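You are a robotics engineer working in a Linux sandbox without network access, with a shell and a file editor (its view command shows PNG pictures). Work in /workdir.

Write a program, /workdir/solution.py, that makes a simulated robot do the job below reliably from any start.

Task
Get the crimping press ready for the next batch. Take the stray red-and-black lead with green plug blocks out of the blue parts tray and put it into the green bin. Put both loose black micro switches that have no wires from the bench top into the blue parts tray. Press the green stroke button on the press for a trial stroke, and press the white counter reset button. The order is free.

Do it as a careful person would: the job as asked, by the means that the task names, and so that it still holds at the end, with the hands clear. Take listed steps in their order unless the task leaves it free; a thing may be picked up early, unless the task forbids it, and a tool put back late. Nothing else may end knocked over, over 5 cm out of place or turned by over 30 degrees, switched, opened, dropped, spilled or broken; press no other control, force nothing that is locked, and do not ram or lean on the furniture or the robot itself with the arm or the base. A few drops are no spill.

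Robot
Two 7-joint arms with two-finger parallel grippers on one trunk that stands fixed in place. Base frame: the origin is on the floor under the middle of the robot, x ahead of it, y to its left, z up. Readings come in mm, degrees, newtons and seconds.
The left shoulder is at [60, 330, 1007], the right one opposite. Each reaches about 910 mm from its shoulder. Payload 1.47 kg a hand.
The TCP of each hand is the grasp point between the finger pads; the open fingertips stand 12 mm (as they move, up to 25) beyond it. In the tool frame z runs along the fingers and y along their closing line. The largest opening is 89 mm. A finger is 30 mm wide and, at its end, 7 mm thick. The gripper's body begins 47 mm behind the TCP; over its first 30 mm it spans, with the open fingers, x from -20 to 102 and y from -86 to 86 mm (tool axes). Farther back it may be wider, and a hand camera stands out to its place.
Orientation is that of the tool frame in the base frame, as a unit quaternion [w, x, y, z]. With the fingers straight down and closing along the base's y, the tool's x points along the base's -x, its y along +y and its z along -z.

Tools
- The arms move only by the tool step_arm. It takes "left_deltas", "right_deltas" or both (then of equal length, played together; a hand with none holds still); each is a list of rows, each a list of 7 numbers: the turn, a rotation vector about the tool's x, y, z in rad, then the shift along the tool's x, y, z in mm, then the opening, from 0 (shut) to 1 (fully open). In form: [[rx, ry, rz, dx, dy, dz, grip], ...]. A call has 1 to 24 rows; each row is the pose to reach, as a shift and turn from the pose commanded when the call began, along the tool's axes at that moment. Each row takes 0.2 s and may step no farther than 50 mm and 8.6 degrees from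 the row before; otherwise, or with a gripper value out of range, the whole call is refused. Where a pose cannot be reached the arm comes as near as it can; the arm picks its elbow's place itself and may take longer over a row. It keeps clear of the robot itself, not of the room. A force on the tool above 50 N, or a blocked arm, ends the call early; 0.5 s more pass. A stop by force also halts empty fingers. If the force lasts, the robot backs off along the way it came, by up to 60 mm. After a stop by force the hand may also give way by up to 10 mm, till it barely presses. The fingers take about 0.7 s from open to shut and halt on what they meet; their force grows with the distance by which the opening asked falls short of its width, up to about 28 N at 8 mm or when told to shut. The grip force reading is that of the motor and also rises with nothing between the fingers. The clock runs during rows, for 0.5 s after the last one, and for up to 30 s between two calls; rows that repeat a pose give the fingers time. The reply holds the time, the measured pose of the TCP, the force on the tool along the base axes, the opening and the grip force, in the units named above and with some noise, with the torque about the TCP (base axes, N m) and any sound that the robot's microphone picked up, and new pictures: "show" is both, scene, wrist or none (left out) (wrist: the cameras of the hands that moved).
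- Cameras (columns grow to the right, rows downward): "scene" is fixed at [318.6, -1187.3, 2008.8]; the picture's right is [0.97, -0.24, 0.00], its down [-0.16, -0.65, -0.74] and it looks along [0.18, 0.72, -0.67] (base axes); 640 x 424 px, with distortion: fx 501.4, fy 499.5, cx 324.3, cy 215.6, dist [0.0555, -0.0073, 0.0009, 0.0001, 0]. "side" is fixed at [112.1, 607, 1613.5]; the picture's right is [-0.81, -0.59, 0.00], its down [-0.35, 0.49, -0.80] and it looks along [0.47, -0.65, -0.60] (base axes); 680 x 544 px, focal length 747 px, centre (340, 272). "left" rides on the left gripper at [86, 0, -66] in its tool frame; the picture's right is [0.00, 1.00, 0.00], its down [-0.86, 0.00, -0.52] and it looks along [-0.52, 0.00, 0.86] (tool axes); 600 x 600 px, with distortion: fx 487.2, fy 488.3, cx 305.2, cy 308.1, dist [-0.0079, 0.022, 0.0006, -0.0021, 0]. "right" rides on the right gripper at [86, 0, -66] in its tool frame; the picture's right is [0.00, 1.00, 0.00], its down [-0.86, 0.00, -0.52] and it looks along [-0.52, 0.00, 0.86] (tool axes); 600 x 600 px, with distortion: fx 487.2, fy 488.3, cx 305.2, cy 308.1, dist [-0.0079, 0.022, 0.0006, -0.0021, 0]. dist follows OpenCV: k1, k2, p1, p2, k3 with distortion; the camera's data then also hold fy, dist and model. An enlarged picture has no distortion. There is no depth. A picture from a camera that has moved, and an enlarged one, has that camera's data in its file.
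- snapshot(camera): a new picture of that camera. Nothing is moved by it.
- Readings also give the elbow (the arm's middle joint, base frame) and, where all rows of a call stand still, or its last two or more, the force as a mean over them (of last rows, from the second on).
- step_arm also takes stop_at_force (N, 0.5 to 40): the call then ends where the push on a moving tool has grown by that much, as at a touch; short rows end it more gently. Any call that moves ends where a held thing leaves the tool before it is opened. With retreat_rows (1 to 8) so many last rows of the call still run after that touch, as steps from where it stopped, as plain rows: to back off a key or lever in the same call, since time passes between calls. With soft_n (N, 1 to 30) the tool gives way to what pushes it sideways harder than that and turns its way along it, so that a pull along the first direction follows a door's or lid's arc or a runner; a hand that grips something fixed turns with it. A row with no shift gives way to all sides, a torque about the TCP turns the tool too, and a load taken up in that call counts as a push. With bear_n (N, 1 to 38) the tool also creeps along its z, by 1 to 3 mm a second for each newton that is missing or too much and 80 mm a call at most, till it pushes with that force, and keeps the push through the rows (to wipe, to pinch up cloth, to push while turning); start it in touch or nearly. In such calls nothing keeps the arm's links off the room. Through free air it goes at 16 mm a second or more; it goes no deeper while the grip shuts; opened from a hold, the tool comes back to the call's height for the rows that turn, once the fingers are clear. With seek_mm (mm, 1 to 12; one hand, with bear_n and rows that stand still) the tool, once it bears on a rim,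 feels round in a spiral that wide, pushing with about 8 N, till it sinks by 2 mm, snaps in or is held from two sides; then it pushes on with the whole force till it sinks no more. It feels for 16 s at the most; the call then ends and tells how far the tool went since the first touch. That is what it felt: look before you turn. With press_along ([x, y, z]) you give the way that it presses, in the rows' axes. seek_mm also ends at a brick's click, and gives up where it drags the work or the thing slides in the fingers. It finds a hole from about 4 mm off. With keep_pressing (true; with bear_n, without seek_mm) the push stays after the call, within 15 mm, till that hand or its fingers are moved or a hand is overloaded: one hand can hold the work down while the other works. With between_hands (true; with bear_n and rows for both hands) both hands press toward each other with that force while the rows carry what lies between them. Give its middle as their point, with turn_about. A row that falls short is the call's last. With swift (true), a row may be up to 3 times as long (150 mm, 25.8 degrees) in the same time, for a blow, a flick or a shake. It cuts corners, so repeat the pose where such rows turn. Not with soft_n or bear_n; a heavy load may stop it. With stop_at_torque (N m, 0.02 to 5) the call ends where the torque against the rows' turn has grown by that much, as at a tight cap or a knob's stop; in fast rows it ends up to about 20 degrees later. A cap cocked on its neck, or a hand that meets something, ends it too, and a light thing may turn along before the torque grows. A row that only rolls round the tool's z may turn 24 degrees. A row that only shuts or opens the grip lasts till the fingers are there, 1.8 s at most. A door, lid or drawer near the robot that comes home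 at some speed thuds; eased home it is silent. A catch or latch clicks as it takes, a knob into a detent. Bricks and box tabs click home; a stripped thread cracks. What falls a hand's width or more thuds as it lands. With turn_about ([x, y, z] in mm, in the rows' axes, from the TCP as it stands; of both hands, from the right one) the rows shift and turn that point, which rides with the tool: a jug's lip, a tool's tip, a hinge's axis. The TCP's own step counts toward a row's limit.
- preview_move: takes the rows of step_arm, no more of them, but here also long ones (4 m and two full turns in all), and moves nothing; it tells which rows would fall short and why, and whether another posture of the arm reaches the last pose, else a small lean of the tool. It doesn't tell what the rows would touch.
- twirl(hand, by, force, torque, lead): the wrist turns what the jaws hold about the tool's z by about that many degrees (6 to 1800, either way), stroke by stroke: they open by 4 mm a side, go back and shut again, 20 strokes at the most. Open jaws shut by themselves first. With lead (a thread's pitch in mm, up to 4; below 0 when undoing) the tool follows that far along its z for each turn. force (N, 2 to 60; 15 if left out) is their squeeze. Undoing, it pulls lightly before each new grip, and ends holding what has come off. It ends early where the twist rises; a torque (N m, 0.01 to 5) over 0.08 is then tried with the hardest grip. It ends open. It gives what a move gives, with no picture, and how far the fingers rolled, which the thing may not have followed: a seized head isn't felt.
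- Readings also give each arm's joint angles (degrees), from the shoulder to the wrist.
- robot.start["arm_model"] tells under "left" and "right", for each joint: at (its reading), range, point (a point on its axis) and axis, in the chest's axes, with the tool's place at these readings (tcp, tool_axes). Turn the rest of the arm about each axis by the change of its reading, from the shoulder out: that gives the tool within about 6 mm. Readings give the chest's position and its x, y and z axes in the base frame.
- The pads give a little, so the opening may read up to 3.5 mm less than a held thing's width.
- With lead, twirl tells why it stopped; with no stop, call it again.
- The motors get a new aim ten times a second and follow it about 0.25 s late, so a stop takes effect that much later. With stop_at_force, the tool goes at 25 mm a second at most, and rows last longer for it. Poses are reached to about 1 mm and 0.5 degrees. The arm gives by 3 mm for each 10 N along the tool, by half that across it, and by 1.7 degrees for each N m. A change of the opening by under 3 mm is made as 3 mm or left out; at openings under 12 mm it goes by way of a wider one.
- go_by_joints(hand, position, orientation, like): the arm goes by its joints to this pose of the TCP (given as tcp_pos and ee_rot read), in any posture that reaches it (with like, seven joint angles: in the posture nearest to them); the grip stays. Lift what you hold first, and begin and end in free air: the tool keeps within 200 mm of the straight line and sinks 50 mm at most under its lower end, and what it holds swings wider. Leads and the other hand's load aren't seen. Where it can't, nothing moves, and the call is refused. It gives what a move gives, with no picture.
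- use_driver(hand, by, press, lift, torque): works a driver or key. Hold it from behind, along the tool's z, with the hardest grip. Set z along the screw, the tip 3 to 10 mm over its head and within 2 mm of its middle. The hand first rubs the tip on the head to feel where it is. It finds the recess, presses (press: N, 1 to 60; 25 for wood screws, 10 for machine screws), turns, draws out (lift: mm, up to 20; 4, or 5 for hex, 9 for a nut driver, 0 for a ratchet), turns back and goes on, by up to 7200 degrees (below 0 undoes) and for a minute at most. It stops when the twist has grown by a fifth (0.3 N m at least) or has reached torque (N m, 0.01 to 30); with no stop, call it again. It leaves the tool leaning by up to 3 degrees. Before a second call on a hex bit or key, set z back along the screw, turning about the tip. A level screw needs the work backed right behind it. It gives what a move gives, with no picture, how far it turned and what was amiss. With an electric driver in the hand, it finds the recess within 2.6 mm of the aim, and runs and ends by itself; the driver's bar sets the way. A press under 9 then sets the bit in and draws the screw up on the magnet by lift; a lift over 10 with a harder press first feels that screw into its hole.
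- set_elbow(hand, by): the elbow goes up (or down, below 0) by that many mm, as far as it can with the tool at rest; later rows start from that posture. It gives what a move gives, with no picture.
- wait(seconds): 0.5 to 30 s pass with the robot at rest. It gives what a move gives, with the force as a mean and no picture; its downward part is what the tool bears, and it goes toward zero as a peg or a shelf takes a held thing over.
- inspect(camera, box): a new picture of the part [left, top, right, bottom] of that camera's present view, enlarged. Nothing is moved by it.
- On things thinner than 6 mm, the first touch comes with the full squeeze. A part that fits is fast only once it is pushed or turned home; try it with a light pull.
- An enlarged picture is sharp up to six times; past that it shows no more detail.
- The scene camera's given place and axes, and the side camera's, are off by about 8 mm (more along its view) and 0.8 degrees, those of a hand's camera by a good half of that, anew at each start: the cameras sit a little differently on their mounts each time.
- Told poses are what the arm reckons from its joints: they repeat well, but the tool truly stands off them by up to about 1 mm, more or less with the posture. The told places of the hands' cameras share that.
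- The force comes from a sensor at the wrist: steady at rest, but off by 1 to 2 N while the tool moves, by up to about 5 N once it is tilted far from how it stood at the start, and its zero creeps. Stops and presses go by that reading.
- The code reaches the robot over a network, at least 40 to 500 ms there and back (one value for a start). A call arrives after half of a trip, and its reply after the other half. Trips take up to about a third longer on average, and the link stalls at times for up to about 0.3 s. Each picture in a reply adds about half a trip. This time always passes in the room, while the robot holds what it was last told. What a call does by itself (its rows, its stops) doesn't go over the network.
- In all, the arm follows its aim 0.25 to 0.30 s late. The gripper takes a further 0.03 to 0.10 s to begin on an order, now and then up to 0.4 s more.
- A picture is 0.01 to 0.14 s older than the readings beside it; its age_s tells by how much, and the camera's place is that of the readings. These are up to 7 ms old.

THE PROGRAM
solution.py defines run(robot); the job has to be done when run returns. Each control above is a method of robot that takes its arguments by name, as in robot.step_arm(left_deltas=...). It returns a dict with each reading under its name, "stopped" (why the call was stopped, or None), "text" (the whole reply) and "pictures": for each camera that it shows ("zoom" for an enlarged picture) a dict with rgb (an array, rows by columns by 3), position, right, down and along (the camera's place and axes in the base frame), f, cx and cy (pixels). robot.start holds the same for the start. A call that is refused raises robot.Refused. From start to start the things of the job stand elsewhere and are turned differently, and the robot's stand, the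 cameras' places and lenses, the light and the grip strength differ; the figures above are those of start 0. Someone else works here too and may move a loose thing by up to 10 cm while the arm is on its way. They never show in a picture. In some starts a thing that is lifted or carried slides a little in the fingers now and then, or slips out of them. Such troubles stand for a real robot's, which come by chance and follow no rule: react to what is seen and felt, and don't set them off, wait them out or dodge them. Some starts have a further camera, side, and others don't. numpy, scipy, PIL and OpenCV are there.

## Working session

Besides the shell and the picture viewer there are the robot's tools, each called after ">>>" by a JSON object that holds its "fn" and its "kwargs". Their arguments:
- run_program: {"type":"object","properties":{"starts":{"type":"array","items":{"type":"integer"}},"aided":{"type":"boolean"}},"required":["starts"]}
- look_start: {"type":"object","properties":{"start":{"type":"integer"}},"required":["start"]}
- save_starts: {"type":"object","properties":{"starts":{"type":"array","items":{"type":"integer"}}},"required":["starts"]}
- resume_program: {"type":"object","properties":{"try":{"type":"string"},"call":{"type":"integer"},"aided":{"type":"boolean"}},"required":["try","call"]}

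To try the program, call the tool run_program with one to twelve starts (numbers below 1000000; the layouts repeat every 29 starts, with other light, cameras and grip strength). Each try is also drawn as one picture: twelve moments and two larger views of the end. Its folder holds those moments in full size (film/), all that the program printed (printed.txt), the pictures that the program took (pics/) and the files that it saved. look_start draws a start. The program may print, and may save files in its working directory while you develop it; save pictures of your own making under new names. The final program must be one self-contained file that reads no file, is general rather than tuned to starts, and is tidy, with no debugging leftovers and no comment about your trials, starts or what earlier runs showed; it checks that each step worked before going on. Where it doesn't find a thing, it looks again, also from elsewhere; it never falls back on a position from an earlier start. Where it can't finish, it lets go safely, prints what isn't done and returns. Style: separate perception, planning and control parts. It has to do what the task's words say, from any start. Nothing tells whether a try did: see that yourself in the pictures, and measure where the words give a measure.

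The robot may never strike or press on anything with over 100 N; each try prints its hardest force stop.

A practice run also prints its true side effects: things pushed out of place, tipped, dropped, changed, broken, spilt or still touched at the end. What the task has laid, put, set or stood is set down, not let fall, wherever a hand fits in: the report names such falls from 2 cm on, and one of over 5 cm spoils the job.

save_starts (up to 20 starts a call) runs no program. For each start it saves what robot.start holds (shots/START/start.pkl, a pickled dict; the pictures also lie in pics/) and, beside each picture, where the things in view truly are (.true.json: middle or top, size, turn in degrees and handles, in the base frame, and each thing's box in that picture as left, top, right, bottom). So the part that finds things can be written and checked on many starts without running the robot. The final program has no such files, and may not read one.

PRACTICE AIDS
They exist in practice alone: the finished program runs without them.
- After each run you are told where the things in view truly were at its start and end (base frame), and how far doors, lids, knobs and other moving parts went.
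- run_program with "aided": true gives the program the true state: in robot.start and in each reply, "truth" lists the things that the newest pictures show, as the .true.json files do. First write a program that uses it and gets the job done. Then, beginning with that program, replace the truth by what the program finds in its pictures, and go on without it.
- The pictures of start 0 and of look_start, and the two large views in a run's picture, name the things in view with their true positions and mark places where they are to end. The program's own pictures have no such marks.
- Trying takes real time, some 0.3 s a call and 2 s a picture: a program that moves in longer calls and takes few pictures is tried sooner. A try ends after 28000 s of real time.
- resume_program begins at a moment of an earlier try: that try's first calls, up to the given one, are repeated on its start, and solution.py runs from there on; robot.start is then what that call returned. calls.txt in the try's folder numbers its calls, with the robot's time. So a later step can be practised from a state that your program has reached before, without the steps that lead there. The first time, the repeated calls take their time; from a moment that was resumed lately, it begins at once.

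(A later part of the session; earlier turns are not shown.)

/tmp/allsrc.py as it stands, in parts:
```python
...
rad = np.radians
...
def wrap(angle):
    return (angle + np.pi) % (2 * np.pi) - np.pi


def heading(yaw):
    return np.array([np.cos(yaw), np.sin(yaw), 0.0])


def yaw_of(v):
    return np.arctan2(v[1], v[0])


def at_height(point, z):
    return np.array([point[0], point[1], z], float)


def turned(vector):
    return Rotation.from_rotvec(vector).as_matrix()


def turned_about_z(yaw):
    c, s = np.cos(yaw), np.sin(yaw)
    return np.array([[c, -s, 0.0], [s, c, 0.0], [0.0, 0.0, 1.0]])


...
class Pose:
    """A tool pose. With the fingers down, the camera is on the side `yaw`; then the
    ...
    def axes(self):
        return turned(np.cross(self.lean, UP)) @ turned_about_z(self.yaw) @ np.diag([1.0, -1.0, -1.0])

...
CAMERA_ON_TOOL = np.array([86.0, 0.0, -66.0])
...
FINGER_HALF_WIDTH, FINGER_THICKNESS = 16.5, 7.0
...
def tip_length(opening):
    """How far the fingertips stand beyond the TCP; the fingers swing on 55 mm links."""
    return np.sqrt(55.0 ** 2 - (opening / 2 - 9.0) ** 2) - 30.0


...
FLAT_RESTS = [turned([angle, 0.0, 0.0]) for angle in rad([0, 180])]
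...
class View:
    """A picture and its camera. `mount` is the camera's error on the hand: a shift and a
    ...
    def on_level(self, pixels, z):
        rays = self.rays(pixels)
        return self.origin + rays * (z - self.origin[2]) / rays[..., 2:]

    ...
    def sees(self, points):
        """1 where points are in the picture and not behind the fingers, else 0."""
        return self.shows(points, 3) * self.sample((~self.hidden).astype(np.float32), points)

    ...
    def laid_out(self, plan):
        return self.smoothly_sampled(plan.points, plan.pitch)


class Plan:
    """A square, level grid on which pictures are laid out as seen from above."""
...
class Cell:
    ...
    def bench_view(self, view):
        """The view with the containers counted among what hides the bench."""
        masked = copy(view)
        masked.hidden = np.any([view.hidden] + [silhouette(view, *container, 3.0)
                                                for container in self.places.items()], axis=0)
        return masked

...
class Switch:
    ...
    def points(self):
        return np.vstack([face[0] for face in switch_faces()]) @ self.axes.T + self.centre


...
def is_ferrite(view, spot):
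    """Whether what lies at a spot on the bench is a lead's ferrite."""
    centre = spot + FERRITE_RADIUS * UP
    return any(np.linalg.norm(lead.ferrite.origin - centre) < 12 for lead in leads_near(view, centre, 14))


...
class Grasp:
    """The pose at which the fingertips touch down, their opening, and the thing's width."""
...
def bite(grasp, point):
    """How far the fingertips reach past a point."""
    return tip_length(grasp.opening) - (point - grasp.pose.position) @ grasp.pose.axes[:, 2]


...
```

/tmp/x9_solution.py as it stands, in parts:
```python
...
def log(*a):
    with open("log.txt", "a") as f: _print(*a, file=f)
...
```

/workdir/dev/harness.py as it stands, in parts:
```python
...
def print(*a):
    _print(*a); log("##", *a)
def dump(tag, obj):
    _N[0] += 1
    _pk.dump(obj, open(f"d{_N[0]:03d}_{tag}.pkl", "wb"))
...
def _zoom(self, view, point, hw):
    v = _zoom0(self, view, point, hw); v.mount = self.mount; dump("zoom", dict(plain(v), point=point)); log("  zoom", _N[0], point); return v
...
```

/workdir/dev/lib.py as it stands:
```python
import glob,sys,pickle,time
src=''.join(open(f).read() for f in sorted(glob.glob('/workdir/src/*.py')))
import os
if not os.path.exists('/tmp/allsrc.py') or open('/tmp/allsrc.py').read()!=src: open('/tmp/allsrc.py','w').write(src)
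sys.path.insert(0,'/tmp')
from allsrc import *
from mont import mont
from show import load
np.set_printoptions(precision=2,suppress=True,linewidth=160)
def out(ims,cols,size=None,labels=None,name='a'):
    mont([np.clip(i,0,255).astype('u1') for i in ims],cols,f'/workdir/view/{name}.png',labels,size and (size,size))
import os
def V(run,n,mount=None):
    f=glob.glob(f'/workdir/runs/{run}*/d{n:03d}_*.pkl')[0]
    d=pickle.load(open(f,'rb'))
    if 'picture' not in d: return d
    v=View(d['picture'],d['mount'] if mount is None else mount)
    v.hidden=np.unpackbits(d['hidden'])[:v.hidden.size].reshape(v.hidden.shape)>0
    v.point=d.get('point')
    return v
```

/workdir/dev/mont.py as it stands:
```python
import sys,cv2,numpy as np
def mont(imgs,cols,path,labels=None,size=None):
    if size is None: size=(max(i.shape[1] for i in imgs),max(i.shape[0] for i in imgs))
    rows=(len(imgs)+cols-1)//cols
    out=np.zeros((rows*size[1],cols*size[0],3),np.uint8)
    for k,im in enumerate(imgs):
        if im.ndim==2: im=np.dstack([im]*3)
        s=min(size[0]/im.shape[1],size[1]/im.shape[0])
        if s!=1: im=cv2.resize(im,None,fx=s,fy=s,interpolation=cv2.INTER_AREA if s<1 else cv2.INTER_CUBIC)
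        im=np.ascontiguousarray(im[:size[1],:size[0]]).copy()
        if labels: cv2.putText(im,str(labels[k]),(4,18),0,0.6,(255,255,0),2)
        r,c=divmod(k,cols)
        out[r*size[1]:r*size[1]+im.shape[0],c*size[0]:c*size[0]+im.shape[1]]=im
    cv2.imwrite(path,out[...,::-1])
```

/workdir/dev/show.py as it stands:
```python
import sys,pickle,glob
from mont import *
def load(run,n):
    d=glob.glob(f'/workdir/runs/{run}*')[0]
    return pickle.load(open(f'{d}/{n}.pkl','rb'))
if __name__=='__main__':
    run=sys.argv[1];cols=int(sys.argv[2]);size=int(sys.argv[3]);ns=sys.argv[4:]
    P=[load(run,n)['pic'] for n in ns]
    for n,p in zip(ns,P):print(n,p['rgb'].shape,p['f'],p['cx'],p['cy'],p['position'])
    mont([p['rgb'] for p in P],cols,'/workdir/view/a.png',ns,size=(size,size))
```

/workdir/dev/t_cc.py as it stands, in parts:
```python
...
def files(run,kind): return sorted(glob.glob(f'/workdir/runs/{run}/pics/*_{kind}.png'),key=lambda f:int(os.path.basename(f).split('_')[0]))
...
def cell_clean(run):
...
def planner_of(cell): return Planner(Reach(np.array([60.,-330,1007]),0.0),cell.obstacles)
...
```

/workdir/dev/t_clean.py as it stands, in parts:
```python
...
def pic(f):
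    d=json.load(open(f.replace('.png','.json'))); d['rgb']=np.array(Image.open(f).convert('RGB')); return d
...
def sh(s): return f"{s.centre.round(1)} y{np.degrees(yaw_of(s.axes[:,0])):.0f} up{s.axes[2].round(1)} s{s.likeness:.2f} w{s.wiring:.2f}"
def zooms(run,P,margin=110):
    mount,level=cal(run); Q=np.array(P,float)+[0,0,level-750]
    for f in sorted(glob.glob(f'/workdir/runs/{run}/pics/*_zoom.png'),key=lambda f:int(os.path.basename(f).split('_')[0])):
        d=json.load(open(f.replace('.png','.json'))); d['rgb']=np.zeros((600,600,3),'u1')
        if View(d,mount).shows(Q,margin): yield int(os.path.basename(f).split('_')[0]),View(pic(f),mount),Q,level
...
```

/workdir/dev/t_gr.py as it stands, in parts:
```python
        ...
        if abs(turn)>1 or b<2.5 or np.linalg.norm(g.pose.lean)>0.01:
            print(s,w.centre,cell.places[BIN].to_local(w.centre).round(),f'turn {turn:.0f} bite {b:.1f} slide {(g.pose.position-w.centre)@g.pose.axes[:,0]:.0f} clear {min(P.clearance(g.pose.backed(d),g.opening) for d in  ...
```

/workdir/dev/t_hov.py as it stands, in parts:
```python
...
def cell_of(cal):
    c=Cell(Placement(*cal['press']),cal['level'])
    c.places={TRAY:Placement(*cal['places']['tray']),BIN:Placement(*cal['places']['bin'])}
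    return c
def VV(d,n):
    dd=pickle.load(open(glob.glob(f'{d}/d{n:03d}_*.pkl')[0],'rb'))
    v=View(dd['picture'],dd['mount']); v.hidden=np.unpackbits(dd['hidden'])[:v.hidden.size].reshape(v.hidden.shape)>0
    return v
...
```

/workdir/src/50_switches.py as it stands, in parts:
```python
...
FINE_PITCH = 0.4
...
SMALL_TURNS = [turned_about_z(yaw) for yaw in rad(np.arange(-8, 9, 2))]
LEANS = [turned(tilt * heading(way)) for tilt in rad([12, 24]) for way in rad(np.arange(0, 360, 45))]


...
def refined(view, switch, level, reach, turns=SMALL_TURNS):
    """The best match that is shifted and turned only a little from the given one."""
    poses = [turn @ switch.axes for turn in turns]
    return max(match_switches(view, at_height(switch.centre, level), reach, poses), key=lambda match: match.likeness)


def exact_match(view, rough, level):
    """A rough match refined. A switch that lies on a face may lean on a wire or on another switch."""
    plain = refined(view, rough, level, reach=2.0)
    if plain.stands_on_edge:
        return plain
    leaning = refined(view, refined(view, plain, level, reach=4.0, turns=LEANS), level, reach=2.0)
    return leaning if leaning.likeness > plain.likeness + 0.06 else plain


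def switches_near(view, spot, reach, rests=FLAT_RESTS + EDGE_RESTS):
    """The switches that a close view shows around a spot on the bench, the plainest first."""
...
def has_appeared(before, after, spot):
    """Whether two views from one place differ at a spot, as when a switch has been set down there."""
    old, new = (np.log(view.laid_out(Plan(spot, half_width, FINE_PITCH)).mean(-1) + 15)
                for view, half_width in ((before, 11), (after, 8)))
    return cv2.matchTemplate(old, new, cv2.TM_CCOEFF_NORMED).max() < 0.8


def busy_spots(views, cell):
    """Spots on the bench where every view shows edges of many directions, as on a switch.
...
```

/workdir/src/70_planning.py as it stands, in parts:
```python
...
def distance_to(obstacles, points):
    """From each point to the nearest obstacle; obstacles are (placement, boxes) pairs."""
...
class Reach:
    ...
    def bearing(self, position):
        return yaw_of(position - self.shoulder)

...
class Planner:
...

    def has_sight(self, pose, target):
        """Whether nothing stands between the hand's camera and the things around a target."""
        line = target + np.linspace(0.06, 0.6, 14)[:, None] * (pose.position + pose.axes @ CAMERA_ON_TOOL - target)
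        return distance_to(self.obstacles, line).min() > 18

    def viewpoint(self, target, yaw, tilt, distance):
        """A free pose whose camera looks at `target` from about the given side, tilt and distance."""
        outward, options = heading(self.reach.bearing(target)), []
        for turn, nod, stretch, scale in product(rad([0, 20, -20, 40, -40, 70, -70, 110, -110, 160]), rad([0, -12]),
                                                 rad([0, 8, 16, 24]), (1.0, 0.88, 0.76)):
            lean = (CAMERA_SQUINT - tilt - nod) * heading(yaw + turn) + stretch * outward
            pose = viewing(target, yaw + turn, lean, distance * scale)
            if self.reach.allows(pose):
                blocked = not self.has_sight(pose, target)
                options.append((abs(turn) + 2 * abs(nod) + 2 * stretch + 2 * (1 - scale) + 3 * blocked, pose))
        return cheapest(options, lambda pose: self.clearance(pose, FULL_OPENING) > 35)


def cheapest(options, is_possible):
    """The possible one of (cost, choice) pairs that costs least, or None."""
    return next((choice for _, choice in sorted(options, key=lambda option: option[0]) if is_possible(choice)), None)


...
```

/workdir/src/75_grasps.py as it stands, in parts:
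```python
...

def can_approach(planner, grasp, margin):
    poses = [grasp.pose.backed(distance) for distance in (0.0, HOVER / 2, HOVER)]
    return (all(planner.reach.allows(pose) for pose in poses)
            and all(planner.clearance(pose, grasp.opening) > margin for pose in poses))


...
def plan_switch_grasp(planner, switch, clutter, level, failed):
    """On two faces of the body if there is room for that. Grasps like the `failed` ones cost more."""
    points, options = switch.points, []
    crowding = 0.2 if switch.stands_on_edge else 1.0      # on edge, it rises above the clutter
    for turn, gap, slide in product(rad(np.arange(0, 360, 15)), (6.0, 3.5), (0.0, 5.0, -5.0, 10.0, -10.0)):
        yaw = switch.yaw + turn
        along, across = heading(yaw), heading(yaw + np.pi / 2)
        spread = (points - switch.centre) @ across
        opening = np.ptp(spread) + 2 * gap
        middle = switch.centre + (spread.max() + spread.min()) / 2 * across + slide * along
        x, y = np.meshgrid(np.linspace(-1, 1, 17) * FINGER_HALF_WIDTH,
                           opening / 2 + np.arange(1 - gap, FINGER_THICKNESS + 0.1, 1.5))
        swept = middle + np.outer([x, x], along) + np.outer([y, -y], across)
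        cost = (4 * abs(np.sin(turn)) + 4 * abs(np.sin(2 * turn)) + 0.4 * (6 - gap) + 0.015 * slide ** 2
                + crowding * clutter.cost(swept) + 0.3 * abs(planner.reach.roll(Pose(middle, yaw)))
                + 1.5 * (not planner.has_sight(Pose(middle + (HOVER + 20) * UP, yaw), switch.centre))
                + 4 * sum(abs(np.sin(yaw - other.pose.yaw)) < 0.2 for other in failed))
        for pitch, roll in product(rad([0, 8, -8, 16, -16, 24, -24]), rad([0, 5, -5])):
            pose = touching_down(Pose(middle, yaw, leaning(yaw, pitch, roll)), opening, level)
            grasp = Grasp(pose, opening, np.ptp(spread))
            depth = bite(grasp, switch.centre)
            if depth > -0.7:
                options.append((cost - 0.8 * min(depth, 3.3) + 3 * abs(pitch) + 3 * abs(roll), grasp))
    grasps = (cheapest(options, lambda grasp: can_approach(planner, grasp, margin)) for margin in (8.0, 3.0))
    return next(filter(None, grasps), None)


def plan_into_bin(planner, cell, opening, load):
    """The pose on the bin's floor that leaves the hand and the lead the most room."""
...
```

```bash
cd /workdir/dev; cat > t_gr3.py <<'EOF'
from lib import *
import re
num=lambda s:np.array(s.split(),float)
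for f in sorted(glob.glob('/workdir/runs/*/log.txt')):
    L=open(f).read().split('\n')
    for i,l in enumerate(L):
        if l.startswith('> plan_switch_grasp') and 'None' not in l:
            m=re.search(r'\[(.*?)\] y(\S+) lean\[(.*?)\] o(\S+) w(\S+)',l); pos=num(m[1]); yaw=rad(float(m[2])); lean=np.r_[rad(num(m[3])),0]
            g=Grasp(Pose(pos,yaw,lean),float(m[4]),float(m[5]))
            rest=L[i+1:i+40]; 
            sa=next((x for x in rest if x.startswith('> switch_again')),'')
            m=re.search(r'\[(.*?)\] y(\S+) up\[(.*?)\]',sa)
            if not m: continue
            c=num(m[1]); 
            end=next((k for k,x in enumerate(rest) if x.startswith('##') or x.startswith('> plan_into')),len(rest)-1)
            w=[re.search(r' w(\S+)',x)[1] for x in rest[:end] if x.startswith('  r t')][-1]
            turn=np.degrees(wrap(yaw-rad(float(m[2])))); t=(turn+90)%180-90
            pitch=np.degrees(lean@heading(yaw)); roll=np.degrees(lean@heading(yaw+np.pi/2))
            if abs(t)>5 or abs(pitch)>1 or abs(roll)>1 or rest[end].startswith('##'):
                print(f[14:-8],'L',int(f[14:-8].split('start')[1])%29,c,m[3],f'turn {t:.0f} pitch {pitch:.0f} roll {roll:.0f} bite {bite(g,c):.1f} slide {(pos-c)@g.pose.axes[:,0]:.0f} gap {(g.opening-g.width)/2:.1f} w {g.width} -> {w}',rest[end][:32] if rest[end].startswith('##') else '')
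EOF
python t_gr3.py
```

```text
011_start12 L 12 [ 647.  -258.2  751.7] 0. 0. 1. turn -30 pitch -8 roll 0 bite -0.5 slide 10 gap 6.0 w 26.2 -> 25.5 
011_start3 L 3 [ 648.8 -203.6  754.6] 0. 0. 1. turn -90 pitch -8 roll -0 bite -0.3 slide 9 gap 6.0 w 26.9 -> 27.3 
012_start121 L 5 [ 536.  -192.   752.2] 0. 0. 1. turn 0 pitch 8 roll 0 bite 0.9 slide 0 gap 6.0 w 20.3 -> 20.5 
012_start132 L 16 [ 485.  -198.   756.4] 0. 0. 1. turn 2 pitch -24 roll 0 bite 2.6 slide -14 gap 6.0 w 20.3 -> 20.3 
012_start140 L 24 [ 440.1 -163.3  754.6] 0. 0. 1. turn 0 pitch -8 roll -0 bite 1.1 slide -1 gap 6.0 w 20.3 -> 20.5 
013_start132 L 16 [ 484.4 -201.8  754.9] 0. 0. 1. turn 0 pitch -24 roll -0 bite 0.6 slide -10 gap 6.0 w 20.3 -> 20.3 
017_start152 L 7 [ 432.4 -363.7  751.1] 0. 0. 1. turn 0 pitch -16 roll -0 bite -0.7 slide -2 gap 6.0 w 20.3 -> 20.4 
018_start0 L 0 [ 693.8 -267.3  751.3] 0. 0. 1. turn -75 pitch -8 roll 0 bite 0.2 slide 5 gap 6.0 w 28.9 -> 0.0 ## switch: the grasp missed
018_start0 L 0 [ 678.3 -305.8  751.3] 0. 0. 1. turn -15 pitch 0 roll 0 bite 3.2 slide 10 gap 6.0 w 23.2 -> 20.3 ## FALSIFIED tray [17.2 22.1  0.
018_start12 L 12 [ 637.3 -417.8  750.9] 0. 0. 1. turn 0 pitch 0 roll 0 bite 3.1 slide 0 gap 6.0 w 20.3 -> 0.0 ## switch: the grasp missed
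018_start12 L 12 [ 620.7 -388.6  750.9] 0. 0. 1. turn 15 pitch 0 roll 0 bite 3.2 slide -0 gap 6.0 w 23.7 -> 20.7 ## FALSIFIED tray [-32.7  -8.   
018_start24 L 24 [ 449.  -129.5  751.3] 0. 0. 1. turn 0 pitch 0 roll 0 bite 3.2 slide 10 gap 6.0 w 20.3 -> 0.0 ## switch: the grasp missed
018_start24 L 24 [ 615.5 -296.3  751.3] 0. 0. 1. turn 0 pitch 0 roll 0 bite 3.2 slide 5 gap 6.0 w 20.3 -> 20.3 ## FALSIFIED tray [ 22.8 -12.2  
018_start24 L 24 [ 440.1 -164.3  751.3] 0. 0. 1. turn 0 pitch -8 roll -0 bite 1.0 slide -1 gap 6.0 w 20.3 -> 20.3 
018_start3 L 3 [ 550.  -334.9  755.6] 0. 0. 1. turn 0 pitch 0 roll 0 bite 3.2 slide 0 gap 6.0 w 20.3 -> 20.3 ## FALSIFIED tray [-29.7  30.1  
018_start6 L 6 [ 392.3 -233.6  750.2] 0. 0. 1. turn 0 pitch 0 roll 0 bite 3.2 slide -5 gap 6.0 w 20.3 -> 0.0 ## switch: the grasp missed
018_start6 L 6 [ 370.6 -265.   750.2] 0. 0. 1. turn 15 pitch 0 roll 0 bite 3.2 slide 0 gap 6.0 w 23.7 -> 20.9 ## FALSIFIED tray [-20.8 -23.2  
018_start9 L 9 [ 408.2 -302.5  751.9] 0. 0. 1. turn 0 pitch -8 roll 0 bite 0.7 slide 1 gap 6.0 w 20.3 -> 20.3 ## FALSIFIED tray [ 16.1 -15.9  
019_start13 L 13 [ 556.9 -395.8  753.6] 0. 0. 1. turn 2 pitch 0 roll 0 bite 3.1 slide 0 gap 6.0 w 20.3 -> 20.4 ## FALSIFIED tray [-43.1 -10.9  
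019_start17 L 17 [ 706.5 -291.6  755. ] 0. 0. 1. turn 2 pitch 0 roll 0 bite 3.2 slide -11 gap 6.0 w 20.3 -> 20.4 ## FALSIFIED tray [15.2  6.4  0.
019_start24 L 24 [ 615.6 -296.   752. ] 0. 0. 1. turn 0 pitch 0 roll 0 bite 3.2 slide 4 gap 6.0 w 20.3 -> 20.3 ## FALSIFIED tray [-17.    4.6  
019_start24 L 24 [ 440.2 -163.2  752. ] 0. 0. 1. turn 0 pitch -8 roll -0 bite 1.1 slide -1 gap 6.0 w 20.3 -> 20.3 
019_start3 L 3 [ 550.3 -334.3  755.7] 0. 0. 1. turn 0 pitch 0 roll 0 bite 3.2 slide -0 gap 6.0 w 20.3 -> 20.3 ## FALSIFIED tray [ 21.2 -16.2  
019_start6 L 6 [ 369.6 -266.   750.2] 0. 0. 1. turn 0 pitch 0 roll 0 bite 3.2 slide 2 gap 6.0 w 20.3 -> 20.3 ## FALSIFIED tray [10.9 46.   0.
019_start9 L 9 [ 408.2 -302.   751.1] 0. 0. 1. turn 0 pitch 0 roll 0 bite 3.2 slide 11 gap 6.0 w 20.3 -> 20.3 ## FALSIFIED tray [ 24.5 -19.3  
020_start174 L 0 [ 679.4 -304.4  754. ] 0. 0. 1. turn 0 pitch -0 roll 5 bite 1.4 slide 10 gap 3.5 w 20.3 -> 20.9 
020_start175 L 1 [528.7 -49.5 755.8] 0. 0. 1. turn 0 pitch 8 roll 0 bite 1.7 slide 5 gap 6.0 w 20.3 -> 20.5 
020_start179 L 5 [ 536.7 -193.1  754.2] 0. 0. 1. turn 0 pitch 8 roll 0 bite 0.9 slide -0 gap 6.0 w 20.3 -> 20.4 
020_start179 L 5 [450.3 177.5 754.2] 0. 0. 1. turn 0 pitch 0 roll 0 bite 3.1 slide 0 gap 6.0 w 20.3 -> 0.0 ## switch: the grasp missed
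020_start179 L 5 [450.5 177.5 754.2] 0. 0. 1. turn -15 pitch 0 roll 0 bite 3.2 slide -5 gap 6.0 w 23.2 -> 20.7 
020_start190 L 16 [ 485.5 -203.3  753.3] 0. 0. 1. turn 0 pitch -24 roll -0 bite -0.0 slide -9 gap 6.0 w 20.3 -> 20.4 
020_start202 L 28 [ 425.5 -247.4  751.4] 0. 0. 1. turn 0 pitch 0 roll -5 bite 1.3 slide 1 gap 6.0 w 20.3 -> 20.8 
022_start14 L 14 [ 547.2 -257.9  756. ] 0. 0. 1. turn 45 pitch -16 roll 0 bite 0.1 slide -5 gap 6.0 w 27.9 -> 30.0 ## DROP 1 [ 601.2 -198.7  112.5]
022_start14 L 14 [ 575.6 -151.3  756.1]  0.  0. -1. turn 0 pitch 0 roll 0 bite 3.3 slide 0 gap 6.0 w 20.3 -> 29.6 ## DROP 2 [ 603.4 -189.8  115.3]
022_start14 L 14 [ 578.4 -216.1  756.1]  0.  0. -1. turn 2 pitch 0 roll 0 bite 3.3 slide -0 gap 6.0 w 20.3 -> 29.6 ## DROP 3 [ 562.6 -230.9   95.8]
022_start14 L 14 [ 561.8 -228.1  756.1]  0.  0. -1. turn 0 pitch 0 roll 0 bite 3.3 slide 0 gap 6.0 w 20.3 -> 29.6 ## DROP 4 [ 533.2 -187.1   98.2]
022_start14 L 14 [ 497.6 -210.1  756.1]  0.  0. -1. turn 0 pitch 0 roll 0 bite 3.3 slide -1 gap 6.0 w 20.3 -> 29.6 ## DROP 5 [ 579.  -217.8   90.7]
022_start2 L 2 [ 488.1 -184.   751.1] 0. 0. 1. turn 0 pitch 0 roll 0 bite 3.2 slide 5 gap 3.5 w 20.3 -> 29.6 ## DROP 1 [ 535.  -157.    96.7]
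022_start2 L 2 [ 489.5 -167.8  751.1] 0. 0. 1. turn 0 pitch 0 roll 0 bite 3.1 slide 5 gap 6.0 w 20.3 -> 0.0 ## switch: it slipped out of the
022_start2 L 2 [ 490.5 -206.8  751.2]  0.  0. -1. turn -90 pitch 0 roll 0 bite 3.3 slide -5 gap 6.0 w 26.9 -> 30.0 ## DROP 3 [ 561.3 -173.1  113.2]
022_start225 L 22 [491.4 -52.3 750.4] 0. 0. 1. turn 0 pitch 0 roll 0 bite 3.2 slide 2 gap 6.0 w 20.3 -> 29.6 ## DROP 1 [477.5   0.8  99. ]
022_start225 L 22 [435.4  -0.7 750.4] 0. 0. 1. turn 2 pitch 0 roll 0 bite 3.2 slide 2 gap 6.0 w 20.3 -> 29.6 ## DROP 2 [585.  -78.8 104.9]
022_start225 L 22 [545.8 -96.9 750.4] 0. 0. 1. turn -90 pitch 0 roll 0 bite 3.2 slide 11 gap 6.0 w 26.9 -> 30.0 ## DROP 3 [458.9 -86.2  86.9]
022_start8 L 8 [430.5   1.7 764.6]  0. -1.  0. turn -2 pitch 0 roll 0 bite 10.2 slide -1 gap 6.0 w 6.5 -> 30.0 ## DROP 1 [428.3  59.2 118.4]
024_start2 L 2 [ 527.9 -219.7  756. ] -0. -0.  1. turn -90 pitch 0 roll 0 bite 7.4 slide 11 gap 6.0 w 27.1 -> 27.2 
025_start1 L 1 [ 528.6 -223.5  757. ] 0. 0. 1. turn 0 pitch 0 roll 0 bite 3.1 slide -2 gap 6.0 w 20.3 -> 35.7 ## DROP 1 [ 596.3 -228.7   85.6]
025_start1 L 1 [ 596.  -227.5  757. ] 0. 0. 1. turn 0 pitch 0 roll 0 bite 3.2 slide -6 gap 3.5 w 20.3 -> 35.7 ## DROP 2 [ 538.5 -230.6  108.2]
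025_start1 L 1 [ 534.2 -226.1  757. ] 0. 0. 1. turn 0 pitch 0 roll 0 bite 3.1 slide -2 gap 6.0 w 20.3 -> 35.7 ## DROP 3 [ 577.4 -210.7   96.7]
025_start21 L 21 [426.1 -75.3 757.5] 0. 0. 1. turn 0 pitch 0 roll 0 bite 3.2 slide -6 gap 6.0 w 20.3 -> 35.5 ## DROP 1 [531.5 -21.9  87.8]
025_start21 L 21 [543.3 -38.1 757.6]  0.  0. -1. turn 0 pitch 0 roll 0 bite 3.3 slide -5 gap 6.0 w 20.3 -> 35.5 ## DROP 2 [562.7 -34.1  89.2]
025_start21 L 21 [559.1 -31.5 757.6]  0.  0. -1. turn 30 pitch 0 roll 0 bite 3.3 slide -10 gap 6.0 w 26.2 -> 36.0 ## DROP 3 [520.3 -75.   99.9]
025_start21 L 21 [526.9 -89.5 759.9]  0.  0. -1. turn -90 pitch 0 roll 0 bite 5.6 slide 10 gap 6.0 w 27.2 -> 25.6 
025_start22 L 22 [494.6 -53.7 756.2] 0. 0. 1. turn 0 pitch 0 roll 0 bite 3.2 slide -0 gap 6.0 w 20.3 -> 35.6 ## DROP 1 [515.9 -86.4  97.4]
025_start22 L 22 [510.  -99.9 760.5]  0. -0.  1. turn -83 pitch 0 roll 0 bite 7.5 slide -2 gap 6.0 w 28.9 -> 35.6 ## DROP 2 [527.3  37.  103.8]
025_start27 L 27 [443.4 -83.2 750.8] 0. 0. 1. turn 0 pitch 0 roll 0 bite 3.2 slide -5 gap 3.5 w 20.3 -> 35.6 ## DROP 1 [518.6 -62.5 115.6]
025_start5 L 5 [ 534.7 -193.1  750.1] 0. 0. 1. turn 0 pitch 8 roll 0 bite 1.0 slide 1 gap 6.0 w 20.3 -> 20.5 
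025_start5 L 5 [449.5 175.1 750.1] 0. 0. 1. turn 0 pitch 0 roll 0 bite 3.1 slide 2 gap 6.0 w 20.3 -> 35.6 ## DROP 1 [517.2 159.2  97.8]
025_start5 L 5 [513.7 143.3 752.3] -0.  0.  1. turn -2 pitch 0 roll 0 bite 5.4 slide 8 gap 6.0 w 21.2 -> 0.0 ## switch: the grasp missed
025_start5 L 5 [519.3 133.1 750.1] 0. 0. 1. turn -75 pitch 0 roll 0 bite 3.2 slide -9 gap 6.0 w 28.9 -> 36.1 ## DROP 2 [498.8 198.2 103.7]
025_start8 L 8 [430.5   2.4 765.4]  0. -1.  0. turn -2 pitch 0 roll 0 bite 10.2 slide -1 gap 6.0 w 6.5 -> 35.9 ## DROP 1 [467.2  40.9 108.9]
026_start27 L 27 [506.1 -73.  753.2] 0. 0. 1. turn 13 pitch 0 roll 0 bite 5.5 slide -9 gap 6.0 w 24.5 -> 23.2 
028_start22 L 22 [516.8  21.7 754.4] 0. 0. 1. turn 2 pitch 16 roll -0 bite 1.9 slide 12 gap 3.5 w 20.3 -> 20.8 
029_start8 L 8 [462.8  59.3 759. ]  0.  0. -1. turn -6 pitch 0 roll 0 bite 5.2 slide 1 gap 6.0 w 21.0 -> 20.7 
```

```bash
cd /workdir; md5sum solution.py; diff <(cat src/*.py) backup/030/solution.py && echo same
```

```text
185238428466cd4495e00c87bcd17694  solution.py
same
```

```bash
cd /workdir; python - <<'EOF'
import re
def sub(f,a,b):
    s=open(f).read(); assert s.count(a)==1,(f,a); open(f,'w').write(s.replace(a,b))
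f='src/50_switches.py'
sub(f,'''LEANS = [turned(tilt * heading(way)) for tilt in rad([12, 24]) for way in rad(np.arange(0, 360, 45))]
''','''LEANS = [turned(tilt * heading(way)) for tilt in rad([14, 28]) for way in rad(np.arange(0, 360, 45))]
NUDGES = [turned(rad(5) * way) for way in np.vstack([np.eye(3), -np.eye(3)])]
''')
sub(f,'''def exact_match(view, rough, level):
    """A rough match refined. A switch that lies on a face may lean on a wire or on another switch."""
    plain = refined(view, rough, level, reach=2.0)
    if plain.stands_on_edge:
        return plain
    leaning = refined(view, refined(view, plain, level, reach=4.0, turns=LEANS), level, reach=2.0)
    return leaning if leaning.likeness > plain.likeness + 0.06 else plain
''','''def leaning_match(view, flat, level):
    """The best lean from a match on a face, turned on by small steps for as long as it gets plainer."""
    switch = refined(view, flat, level, reach=5.0, turns=LEANS)
    for _ in range(6):
        nudged = refined(view, switch, level, reach=2.0, turns=NUDGES)
        if nudged.likeness <= switch.likeness:
            break
        switch = nudged
    return switch


def exact_match(view, rough, level):
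    """A rough match refined. A switch that lies on a face may lean on a wire or on another switch,
    and may then have been taken for one that lies on its other face."""
    plain = refined(view, rough, level, reach=2.0)
    if plain.stands_on_edge or plain.likeness > 0.68:
        return plain
    leaning = max((leaning_match(view, replace(plain, axes=plain.axes @ face), level) for face in FLAT_RESTS),
                  key=lambda match: match.likeness)
    return leaning if leaning.likeness > plain.likeness + 0.08 else plain
''')
sub(f,'''    old, new = (np.log(view.laid_out(Plan(spot, half_width, FINE_PITCH)).mean(-1) + 15)
                for view, half_width in ((before, 11), (after, 8)))
    return cv2.matchTemplate(old, new, cv2.TM_CCOEFF_NORMED).max() < 0.8
''','''    old, new = (np.log(view.laid_out(Plan(spot, half_width, FINE_PITCH)).mean(-1) + 15)
                for view, half_width in ((before, 17), (after, 14)))
    _, _, _, (x, y) = cv2.minMaxLoc(cv2.matchTemplate(old, new, cv2.TM_CCOEFF_NORMED))
    change = new - old[y:y + len(new), x:x + len(new)]
    return cv2.blur(np.abs(change - np.median(change)), (13, 13)).max() > 0.42
''')
EOF
cd dev; cat > t_240.py <<'EOF'
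from t_cc import *
run='030_start240'; cell,mount,sv=cell_clean(run); level=cell.level
Q=at_height([436,1],level)
for n,v,_,l in zooms(run,[436,1,758]):
    v=cell.bench_view(v); t=time.time(); f=switches_near(v,Q,8)
    print(n,round(np.degrees(yaw_of(v.origin-Q))),[sh(s) for s in f],f'{time.time()-t:.1f}')
EOF
time python t_240.py
```

```text
156 162 ['[435.2   0.2 752.4] y-93 up[-0.  -0.5 -0.8] s0.70 w0.03'] 2.4
161 -39 ['[435.2   0.2 752. ] y-94 up[-0.1 -0.5 -0.9] s0.54 w0.02'] 2.7
182 139 ['[434.8   0.2 752.8] y-105 up[ 0.3 -0.4 -0.9] s0.64 w0.01'] 2.2
186 139 ['[434.8   0.2 752.8] y-105 up[ 0.3 -0.4 -0.9] s0.63 w0.00'] 2.4
265 -33 ['[436.    0.6 752.2] y-95 up[-0.  -0.5 -0.8] s0.61 w0.02'] 2.5
279 -44 ['[430.8   1.4 747.1] y-84 up[0. 0. 1.] s0.38 w0.02'] 2.4
295 -27 ['[437.2   1.4 752.2] y-95 up[-0.  -0.5 -0.8] s0.56 w0.01'] 2.6
362 68 ['[433.2   0.6 747.2] y-106 up[ 0.  0. -1.] s0.38 w0.11'] 3.0
365 -38 ['[430.8   1.4 747.1] y-84 up[0. 0. 1.] s0.38 w0.02'] 2.5
401 83 ['[432.4  -1.  747.2] y-110 up[ 0.  0. -1.] s0.42 w0.34'] 2.5
451 132 ['[434.    0.6 753.9] y-107 up[ 0.3 -0.4 -0.9] s0.61 w0.01'] 2.5
456 -38 ['[430.8   1.  747.1] y-84 up[0. 0. 1.] s0.39 w0.03'] 2.5
473 118 ['[434.4  -0.6 747.2] y-102 up[ 0.  0. -1.] s0.59 w0.00'] 2.3
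474 118 ['[434.4  -0.6 747.2] y-102 up[ 0.  0. -1.] s0.60 w0.02'] 2.4
537 -33 ['[436.    1.  752.2] y-95 up[-0.  -0.5 -0.8] s0.60 w0.01'] 2.4
564 -48 ['[431.6   1.8 747.1] y-86 up[0. 0. 1.] s0.44 w0.02'] 2.1
591 -51 ['[435.6   1.  751.8] y-95 up[ 0.  -0.5 -0.9] s0.66 w0.01'] 2.2
593 -51 ['[435.6   1.  751.8] y-95 up[ 0.  -0.5 -0.9] s0.66 w0.02'] 2.2
649 68 ['[433.2   0.6 747.2] y-106 up[ 0.  0. -1.] s0.37 w0.10'] 1.9
678 50 ['[436.    0.6 752.5] y-95 up[ 0.1 -0.5 -0.8] s0.64 w0.04'] 2.0
724 130 ['[434.4  -1.  750.8] y-103 up[ 0.2 -0.2 -1. ] s0.69 w0.00'] 1.6
728 -39 ['[430.8   1.  747.1] y-84 up[0. 0. 1.] s0.39 w0.02'] 1.8
751 137 ['[434.8   0.2 752.5] y-104 up[ 0.3 -0.3 -0.9] s0.63 w0.00'] 1.8
755 137 ['[434.8   0.2 751.2] y-104 up[ 0.2 -0.3 -0.9] s0.64 w0.00'] 2.1
real	1m1.504s
user	0m58.771s
sys	0m2.484s
```

```bash
cd /workdir; python - <<'EOF'
def sub(f,a,b):
    s=open(f).read(); assert s.count(a)==1,(f,a); open(f,'w').write(s.replace(a,b))
f='src/50_switches.py'
sub(f,'''LEANS = [turned(tilt * heading(way)) for tilt in rad([14, 28]) for way in rad(np.arange(0, 360, 45))]
''','''LEANS = [turned(tilt * heading(way)) @ turned_about_z(yaw)
         for tilt, way, yaw in product(rad([14, 28]), rad(np.arange(0, 360, 30)), rad([-10, 0, 10]))]
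''')
EOF
cd dev; time python t_240.py; python - <<'EOF'
from t_cc import *
import cProfile,pstats
run='030_start240'; cell,mount,sv=cell_clean(run); level=cell.level
v=cell.bench_view(View(pic(f'/workdir/runs/{run}/pics/279_zoom.png'),mount)); print(v.rgb.shape)
cProfile.run('r=switches_near(v,at_height([436,1],level),20)','/tmp/prof'); print(len(r))
pstats.Stats('/tmp/prof').sort_stats('cumtime').print_stats(18)
EOF
```

```text
156 162 ['[435.2   0.2 752.4] y-93 up[-0.  -0.5 -0.8] s0.70 w0.03'] 2.9
161 -39 ['[435.6  -0.2 752.5] y-93 up[ 0.  -0.5 -0.8] s0.60 w0.02'] 3.2
182 139 ['[435.2   0.2 752. ] y-104 up[ 0.2 -0.3 -0.9] s0.64 w0.01'] 3.5
186 139 ['[435.2   0.2 752. ] y-104 up[ 0.2 -0.3 -0.9] s0.64 w0.01'] 3.2
265 -33 ['[436.    0.6 752.2] y-95 up[-0.  -0.5 -0.8] s0.61 w0.02'] 2.7
279 -44 ['[435.6  -0.2 752.5] y-93 up[ 0.  -0.5 -0.8] s0.60 w0.02'] 3.1
295 -27 ['[437.2   1.4 752.2] y-95 up[-0.  -0.5 -0.8] s0.56 w0.01'] 3.2
362 68 ['[436.4   1.8 751.8] y-95 up[ 0.  -0.5 -0.9] s0.67 w0.04'] 3.0
365 -38 ['[435.6   0.2 752.4] y-93 up[-0.  -0.5 -0.8] s0.60 w0.02'] 2.7
401 83 ['[435.6   1.4 752.2] y-94 up[-0.  -0.5 -0.8] s0.66 w0.16'] 2.7
451 132 ['[435.6   1.  751.7] y-94 up[-0.  -0.5 -0.9] s0.70 w0.00'] 2.3
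456 -38 ['[435.6  -0.2 752.5] y-93 up[ 0.  -0.5 -0.8] s0.60 w0.02'] 2.4
473 118 ['[434.4  -0.2 751.1] y-103 up[ 0.3 -0.2 -0.9] s0.69 w0.00'] 2.5
474 118 ['[434.4  -0.2 751.1] y-103 up[ 0.3 -0.2 -0.9] s0.69 w0.02'] 2.8
537 -33 ['[436.    1.  752.2] y-95 up[-0.  -0.5 -0.8] s0.60 w0.01'] 3.0
564 -48 ['[435.6   1.  751.8] y-95 up[ 0.  -0.5 -0.9] s0.66 w0.04'] 2.7
591 -51 ['[436.    1.  752.4] y-93 up[-0.  -0.5 -0.8] s0.62 w0.02'] 2.4
593 -51 ['[436.    1.  752.4] y-93 up[-0.  -0.5 -0.8] s0.63 w0.01'] 2.3
649 68 ['[436.8   1.8 751.8] y-95 up[-0.  -0.5 -0.9] s0.67 w0.05'] 2.3
678 50 ['[435.6   0.6 752. ] y-97 up[ 0.1 -0.5 -0.9] s0.64 w0.04'] 2.6
724 130 ['[434.4  -0.6 751.6] y-101 up[ 0.2 -0.4 -0.9] s0.71 w0.01'] 3.1
728 -39 ['[435.6  -0.2 752.5] y-93 up[ 0.  -0.5 -0.8] s0.60 w0.03'] 3.2
751 137 ['[435.2   0.2 751.6] y-101 up[ 0.2 -0.4 -0.9] s0.67 w0.00'] 3.4
755 137 ['[435.2   0.2 751.1] y-100 up[ 0.1 -0.3 -0.9] s0.67 w0.00'] 3.5
(600, 600, 3)
1
Tue Dec 29 18:05:15 2026    /tmp/prof

         174238 function calls (173702 primitive calls) in 4.008 seconds

   Ordered by: cumulative time
   List reduced from 145 to 18 due to restriction <18>

   ncalls  tottime  percall  cumtime  percall filename:lineno(function)
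        1    0.000    0.000    4.008    4.008 {built-in method builtins.exec}
        1    0.000    0.000    4.008    4.008 <string>:1(<module>)
        1    0.001    0.001    4.008    4.008 /tmp/allsrc.py:854(switches_near)
      538    0.024    0.000    3.995    0.007 /tmp/allsrc.py:796(match_switches)
  535/175    0.007    0.000    2.569    0.015 {built-in method builtins.sorted}
      531    0.092    0.000    2.111    0.004 /tmp/allsrc.py:693(correlation)
      531    1.776    0.003    1.776    0.003 {matchTemplate}
  538/362    0.003    0.000    1.462    0.004 {built-in method builtins.max}
        1    0.000    0.000    1.435    1.435 /tmp/allsrc.py:843(exact_match)
        6    0.000    0.000    1.435    0.239 /tmp/allsrc.py:826(refined)
        3    0.000    0.000    1.384    0.461 /tmp/allsrc.py:849(<genexpr>)
        2    0.000    0.000    1.384    0.692 /tmp/allsrc.py:832(leaning_match)
      531    0.075    0.000    1.072    0.002 /tmp/allsrc.py:715(drawn_switch)
      604    0.146    0.000    0.466    0.001 /tmp/allsrc.py:680(edge_field)
     3410    0.393    0.000    0.393    0.000 {method 'reduce' of 'numpy.ufunc' objects}
       73    0.002    0.000    0.353    0.005 /tmp/allsrc.py:280(smoothly_sampled)
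       71    0.000    0.000    0.347    0.005 /tmp/allsrc.py:285(laid_out)


real	1m13.984s
user	1m12.123s
sys	0m2.010s
```

```bash
cd /workdir/dev
mkdir -p /tmp/fpsrc; cat > t_fp.py <<'EOF'
from t_cc import *
from t_hov import VV,cell_of
cv2.setNumThreads(1)
def all_zooms(run):
    D=f'/workdir/runs/{run}'
    if os.path.exists(D+'/log.txt'):
        cell=cell_of(pickle.load(open(sorted(glob.glob(D+'/d*_cal.pkl'))[0],'rb')))
        for f in sorted(glob.glob(D+'/d*_zoom.pkl')):
            n=int(os.path.basename(f)[1:].split('_')[0]); d=pickle.load(open(f,'rb')); v=View(d['picture'],d['mount'])
            yield n,v,cell,at_height(d['point'],cell.level)
    else:
        cell,mount,sv=cell_clean(run)
        for f in files(run,'zoom'):
            v=View(pic(f),mount); yield int(os.path.basename(f).split('_')[0]),v,cell,v.on_level(v.size/2,cell.level)
if __name__=='__main__':
  for run in sys.argv[1:]:
    seen=[];R=[]
    for n,v,cell,spot in all_zooms(run):
        az=yaw_of(v.origin-spot)
        if any(abs(wrap(az-a))<rad(25) and np.linalg.norm(spot-p)<12 for a,p in seen): continue
        seen.append((az,spot)); b=cell.bench_view(v)
        for s in switches_near(b,spot,20):
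            if s.likeness>0.40: R.append(dict(n=n,az=az,centre=s.centre,axes=s.axes,likeness=s.likeness,wiring=s.wiring,fer=bool(s.likeness>0.44 and is_ferrite(b,at_height(s.centre,cell.level)))))
    pickle.dump(R,open(f'/tmp/fp_{run}.pkl','wb')); print(run,len(seen),len(R),flush=True)
EOF
export OMP_NUM_THREADS=1 OPENBLAS_NUM_THREADS=1
(python t_fp.py 030_start240 021_start225 025_start1 025_start27 > /tmp/fp1.log 2>&1 &) ; sleep 3; (python t_fp.py 030_start246 025_start21 025_start5 015_start153 > /tmp/fp2.log 2>&1 &); sleep 20; cat /tmp/fp?.log; ls ../runs | tr '\n' ' '
```

```text
003_start8 004_start0 005_start5 005_start6 005_start7 006_start0 006_start5 007_start1 007_start11 007_start14 007_start16 007_start2 007_start20 007_start21 007_start22 007_start27 007_start4 007_start7 007_start8 008_start11 008_start20 008_start27 008_start61 008_start67 008_start68 008_start70 008_start71 008_start73 008_start75 008_start76 008_start8 009_start17 009_start19 009_start23 009_start25 009_start28 009_start3 009_start6 009_start9 010_start10 010_start13 010_start15 010_start18 010_start19 010_start3 011_start10 011_start12 011_start13 011_start15 011_start18 011_start3 012_start119 012_start121 012_start122 012_start125 012_start128 012_start129 012_start132 012_start135 012_start139 012_start140 012_start141 013_start119 013_start128 013_start132 013_start139 014_start121 014_start132 014_start16 014_start5 015_start146 015_start147 015_start148 015_start150 015_start152 015_start153 015_start159 015_start161 015_start165 015_start166 015_start167 015_start172 016_start166 017_start152 017_start153 017_start37 017_start8 018_start0 018_start12 018_start24 018_start3 018_start6 018_start9 019_start13 019_start17 019_start24 019_start3 019_start6 019_start9 020_start174 020_start175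 020_start179 020_start182 020_start190 020_start194 020_start200 020_start202 021_start205 021_start207 021_start208 021_start210 021_start211 021_start214 021_start217 021_start219 021_start222 021_start224 021_start225 021_start230 022_start14 022_start2 022_start225 022_start8 023_start225 024_start2 025_start1 025_start21 025_start22 025_start27 025_start5 025_start8 026_start27 027_start22 028_start22 029_start8 030_start206 030_start209 030_start212 030_start213 030_start215 030_start216 030_start233 030_start237 030_start240 030_start246 030_start253 030_start254 
```

```bash
cd /workdir; python - <<'EOF'
def sub(f,a,b):
    s=open(f).read(); assert s.count(a)==1,(f,a); open(f,'w').write(s.replace(a,b))
f='src/70_planning.py'
sub(f,'''    def has_sight(self, pose, target):
        """Whether nothing stands between the hand's camera and the things around a target."""
        line = target + np.linspace(0.06, 0.6, 14)[:, None] * (pose.position + pose.axes @ CAMERA_ON_TOOL - target)
        return distance_to(self.obstacles, line).min() > 18
''','''    def obstruction(self, pose, target):
        """How far obstacles stand between the hand's camera and the things around a target: 0 to 1."""
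        line = target + np.linspace(0.06, 0.6, 14)[:, None] * (pose.position + pose.axes @ CAMERA_ON_TOOL - target)
        return np.clip(1 - distance_to(self.obstacles, line).min() / 18, 0.0, 1.0)

    def has_sight(self, pose, target):
        return self.obstruction(pose, target) == 0
''')
sub(f,'''                blocked = not self.has_sight(pose, target)
                options.append((abs(turn) + 2 * abs(nod) + 2 * stretch + 2 * (1 - scale) + 3 * blocked, pose))
''','''                hidden = self.obstruction(pose, target)
                options.append((abs(turn) + 2 * (abs(nod) + stretch + 1 - scale) + 3 * (hidden > 0) + 6 * hidden, pose))
''')
f='src/75_grasps.py'
sub(f,'''def can_approach(planner, grasp, margin):''','''def hold(grasp, points):
    """How far the pads reach down over the points that they meet first, on the side where that is less."""
    local = (points - grasp.pose.position) @ grasp.pose.axes
    depth = (tip_length(grasp.opening) - local[:, 2]) * (np.abs(local[:, 0]) < FINGER_HALF_WIDTH - 1.5)
    return min(depth[across > across.max() - 1.0].max() for across in (local[:, 1], -local[:, 1]))


def can_approach(planner, grasp, margin):''')
sub(f,'''            depth = bite(grasp, switch.centre)
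            if depth > -0.7:
                options.append((cost - 0.8 * min(depth, 3.3) + 3 * abs(pitch) + 3 * abs(roll), grasp))
    grasps = (cheapest(options, lambda grasp: can_approach(planner, grasp, margin)) for margin in (8.0, 3.0))
    return next(filter(None, grasps), None)
''','''            depth = bite(grasp, switch.centre)
            if depth > -2.0:
                shallow = 0.8 * max(3.3 - depth, 0) + 2.5 * max(4.0 - hold(grasp, points), 0)
                options += [(cost + shallow + 3 * (abs(pitch) + abs(roll)) + tight, (grasp, margin))
                            for margin, tight in ((8.0, 0), (3.0, 5))]
    found = cheapest(options, lambda option: can_approach(planner, *option))
    return found and found[0]
''')
sub(f,'rad([0, 8, -8, 16, -16, 24, -24]), rad([0, 5, -5])','rad([0, 8, -8, 16, -16, 24, -24, 30, -30]), rad([0, 5, -5])')
EOF
cd dev; sed -i "s/f'turn {turn:.0f} bite {b:.1f}/f'turn {turn:.0f} hold {hold(g,w.points):.1f} bite {b:.1f}/" t_gr.py; time python t_gr.py
python - <<'EOF'
from t_cc import *
run='030_start246'; cell,mount,sv=cell_clean(run); level=cell.level
v=cell.bench_view(View(pic(f'/workdir/runs/{run}/pics/484_zoom.png'),mount))
s=switches_near(v,at_height([527,-285],level),8)[0]
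for n in (490,736):
    raw=View(pic(f'/workdir/runs/{run}/pics/{n}_right.png'),mount); b=cell.bench_view(raw)
    print(n,b.sees(s.points[None]).mean(),sh(refined(b,s,level,6.)),sh(refined(raw,s,level,6.)))
P=planner_of(cell); spot=at_height([527,-285],level)
for side in (90,-90,0,-80,-135,-25,30,135):
    p=P.viewpoint(spot,P.reach.bearing(spot)+rad(side),rad(22),360); print(side,round(np.degrees(p.yaw)),P.obstruction(p,spot))
EOF
```

```text
0 [ 677.   -305.    753.25] [217.  67.   3.] turn -15 hold 6.5 bite 3.2 slide 10 clear 8 [ 686.1 -309.2  774.3] y333 pitch0 roll0 o35.2 w23.2
1 [528.   -50.   753.25] [375.  66.   3.] turn 0 hold 5.7 bite 1.7 slide 5 clear 20 [529.1 -48.7 776.6] y50 pitch8 roll0 o32.3 w20.3
4 [ 398.   -269.    753.25] [146. 101.   3.] turn 0 hold 4.9 bite -0.8 slide 9 clear 9 [ 393.4 -271.3  779.5] y27 pitch30 roll0 o32.3 w20.3
5 [ 537.   -194.    753.25] [173.  95.   3.] turn 0 hold 5.0 bite 1.0 slide 0 clear 13 [ 534.7 -191.7  776.6] y-45 pitch8 roll0 o32.3 w20.3
7 [ 430.   -361.    753.25] [ 113. -124.    3.] turn 0 hold 4.7 bite 0.0 slide -5 clear 13 [ 428.5 -359.5  778.1] y135 pitch-16 roll-0 o32.3 w20.3
14 [ 545.   -259.    753.25] [158.  74.   3.] turn -90 hold 3.6 bite -1.8 slide -5 clear 10 [ 542.1 -253.3  778.6] y106 pitch-24 roll-0 o38.9 w26.9
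15 [ 516.   -246.    753.25] [  51. -135.    3.] turn 0 hold 5.0 bite 1.0 slide -0 clear 11 [ 517.8 -243.2  776.6] y57 pitch-8 roll-0 o32.3 w20.3
16 [ 484.   -204.    753.25] [-163.  -18.    3.] turn 0 hold 5.6 bite 0.3 slide -9 clear 13 [ 484.6 -202.6  779.1] y65 pitch-24 roll-0 o32.3 w20.3
490 0.7 [ 527.  -284.2  765. ] y-118 up[0. 1. 0.] s0.27 w1.00 [ 527.  -283.8  765. ] y-120 up[0. 1. 0.] s0.49 w1.00
736 0.7 [ 527.8 -284.6  765. ] y-116 up[0. 1. 0.] s0.28 w1.00 [ 527.4 -284.2  765. ] y-118 up[0. 1. 0.] s0.51 w1.00
90 76 0.0
-90 76 0.0
0 76 0.0
-80 86 0.0
-135 -239 0.0
-25 91 0.0
30 56 0.0
135 121 0.0
real	2m17.860s
user	1m29.369s
sys	0m0.118s
```

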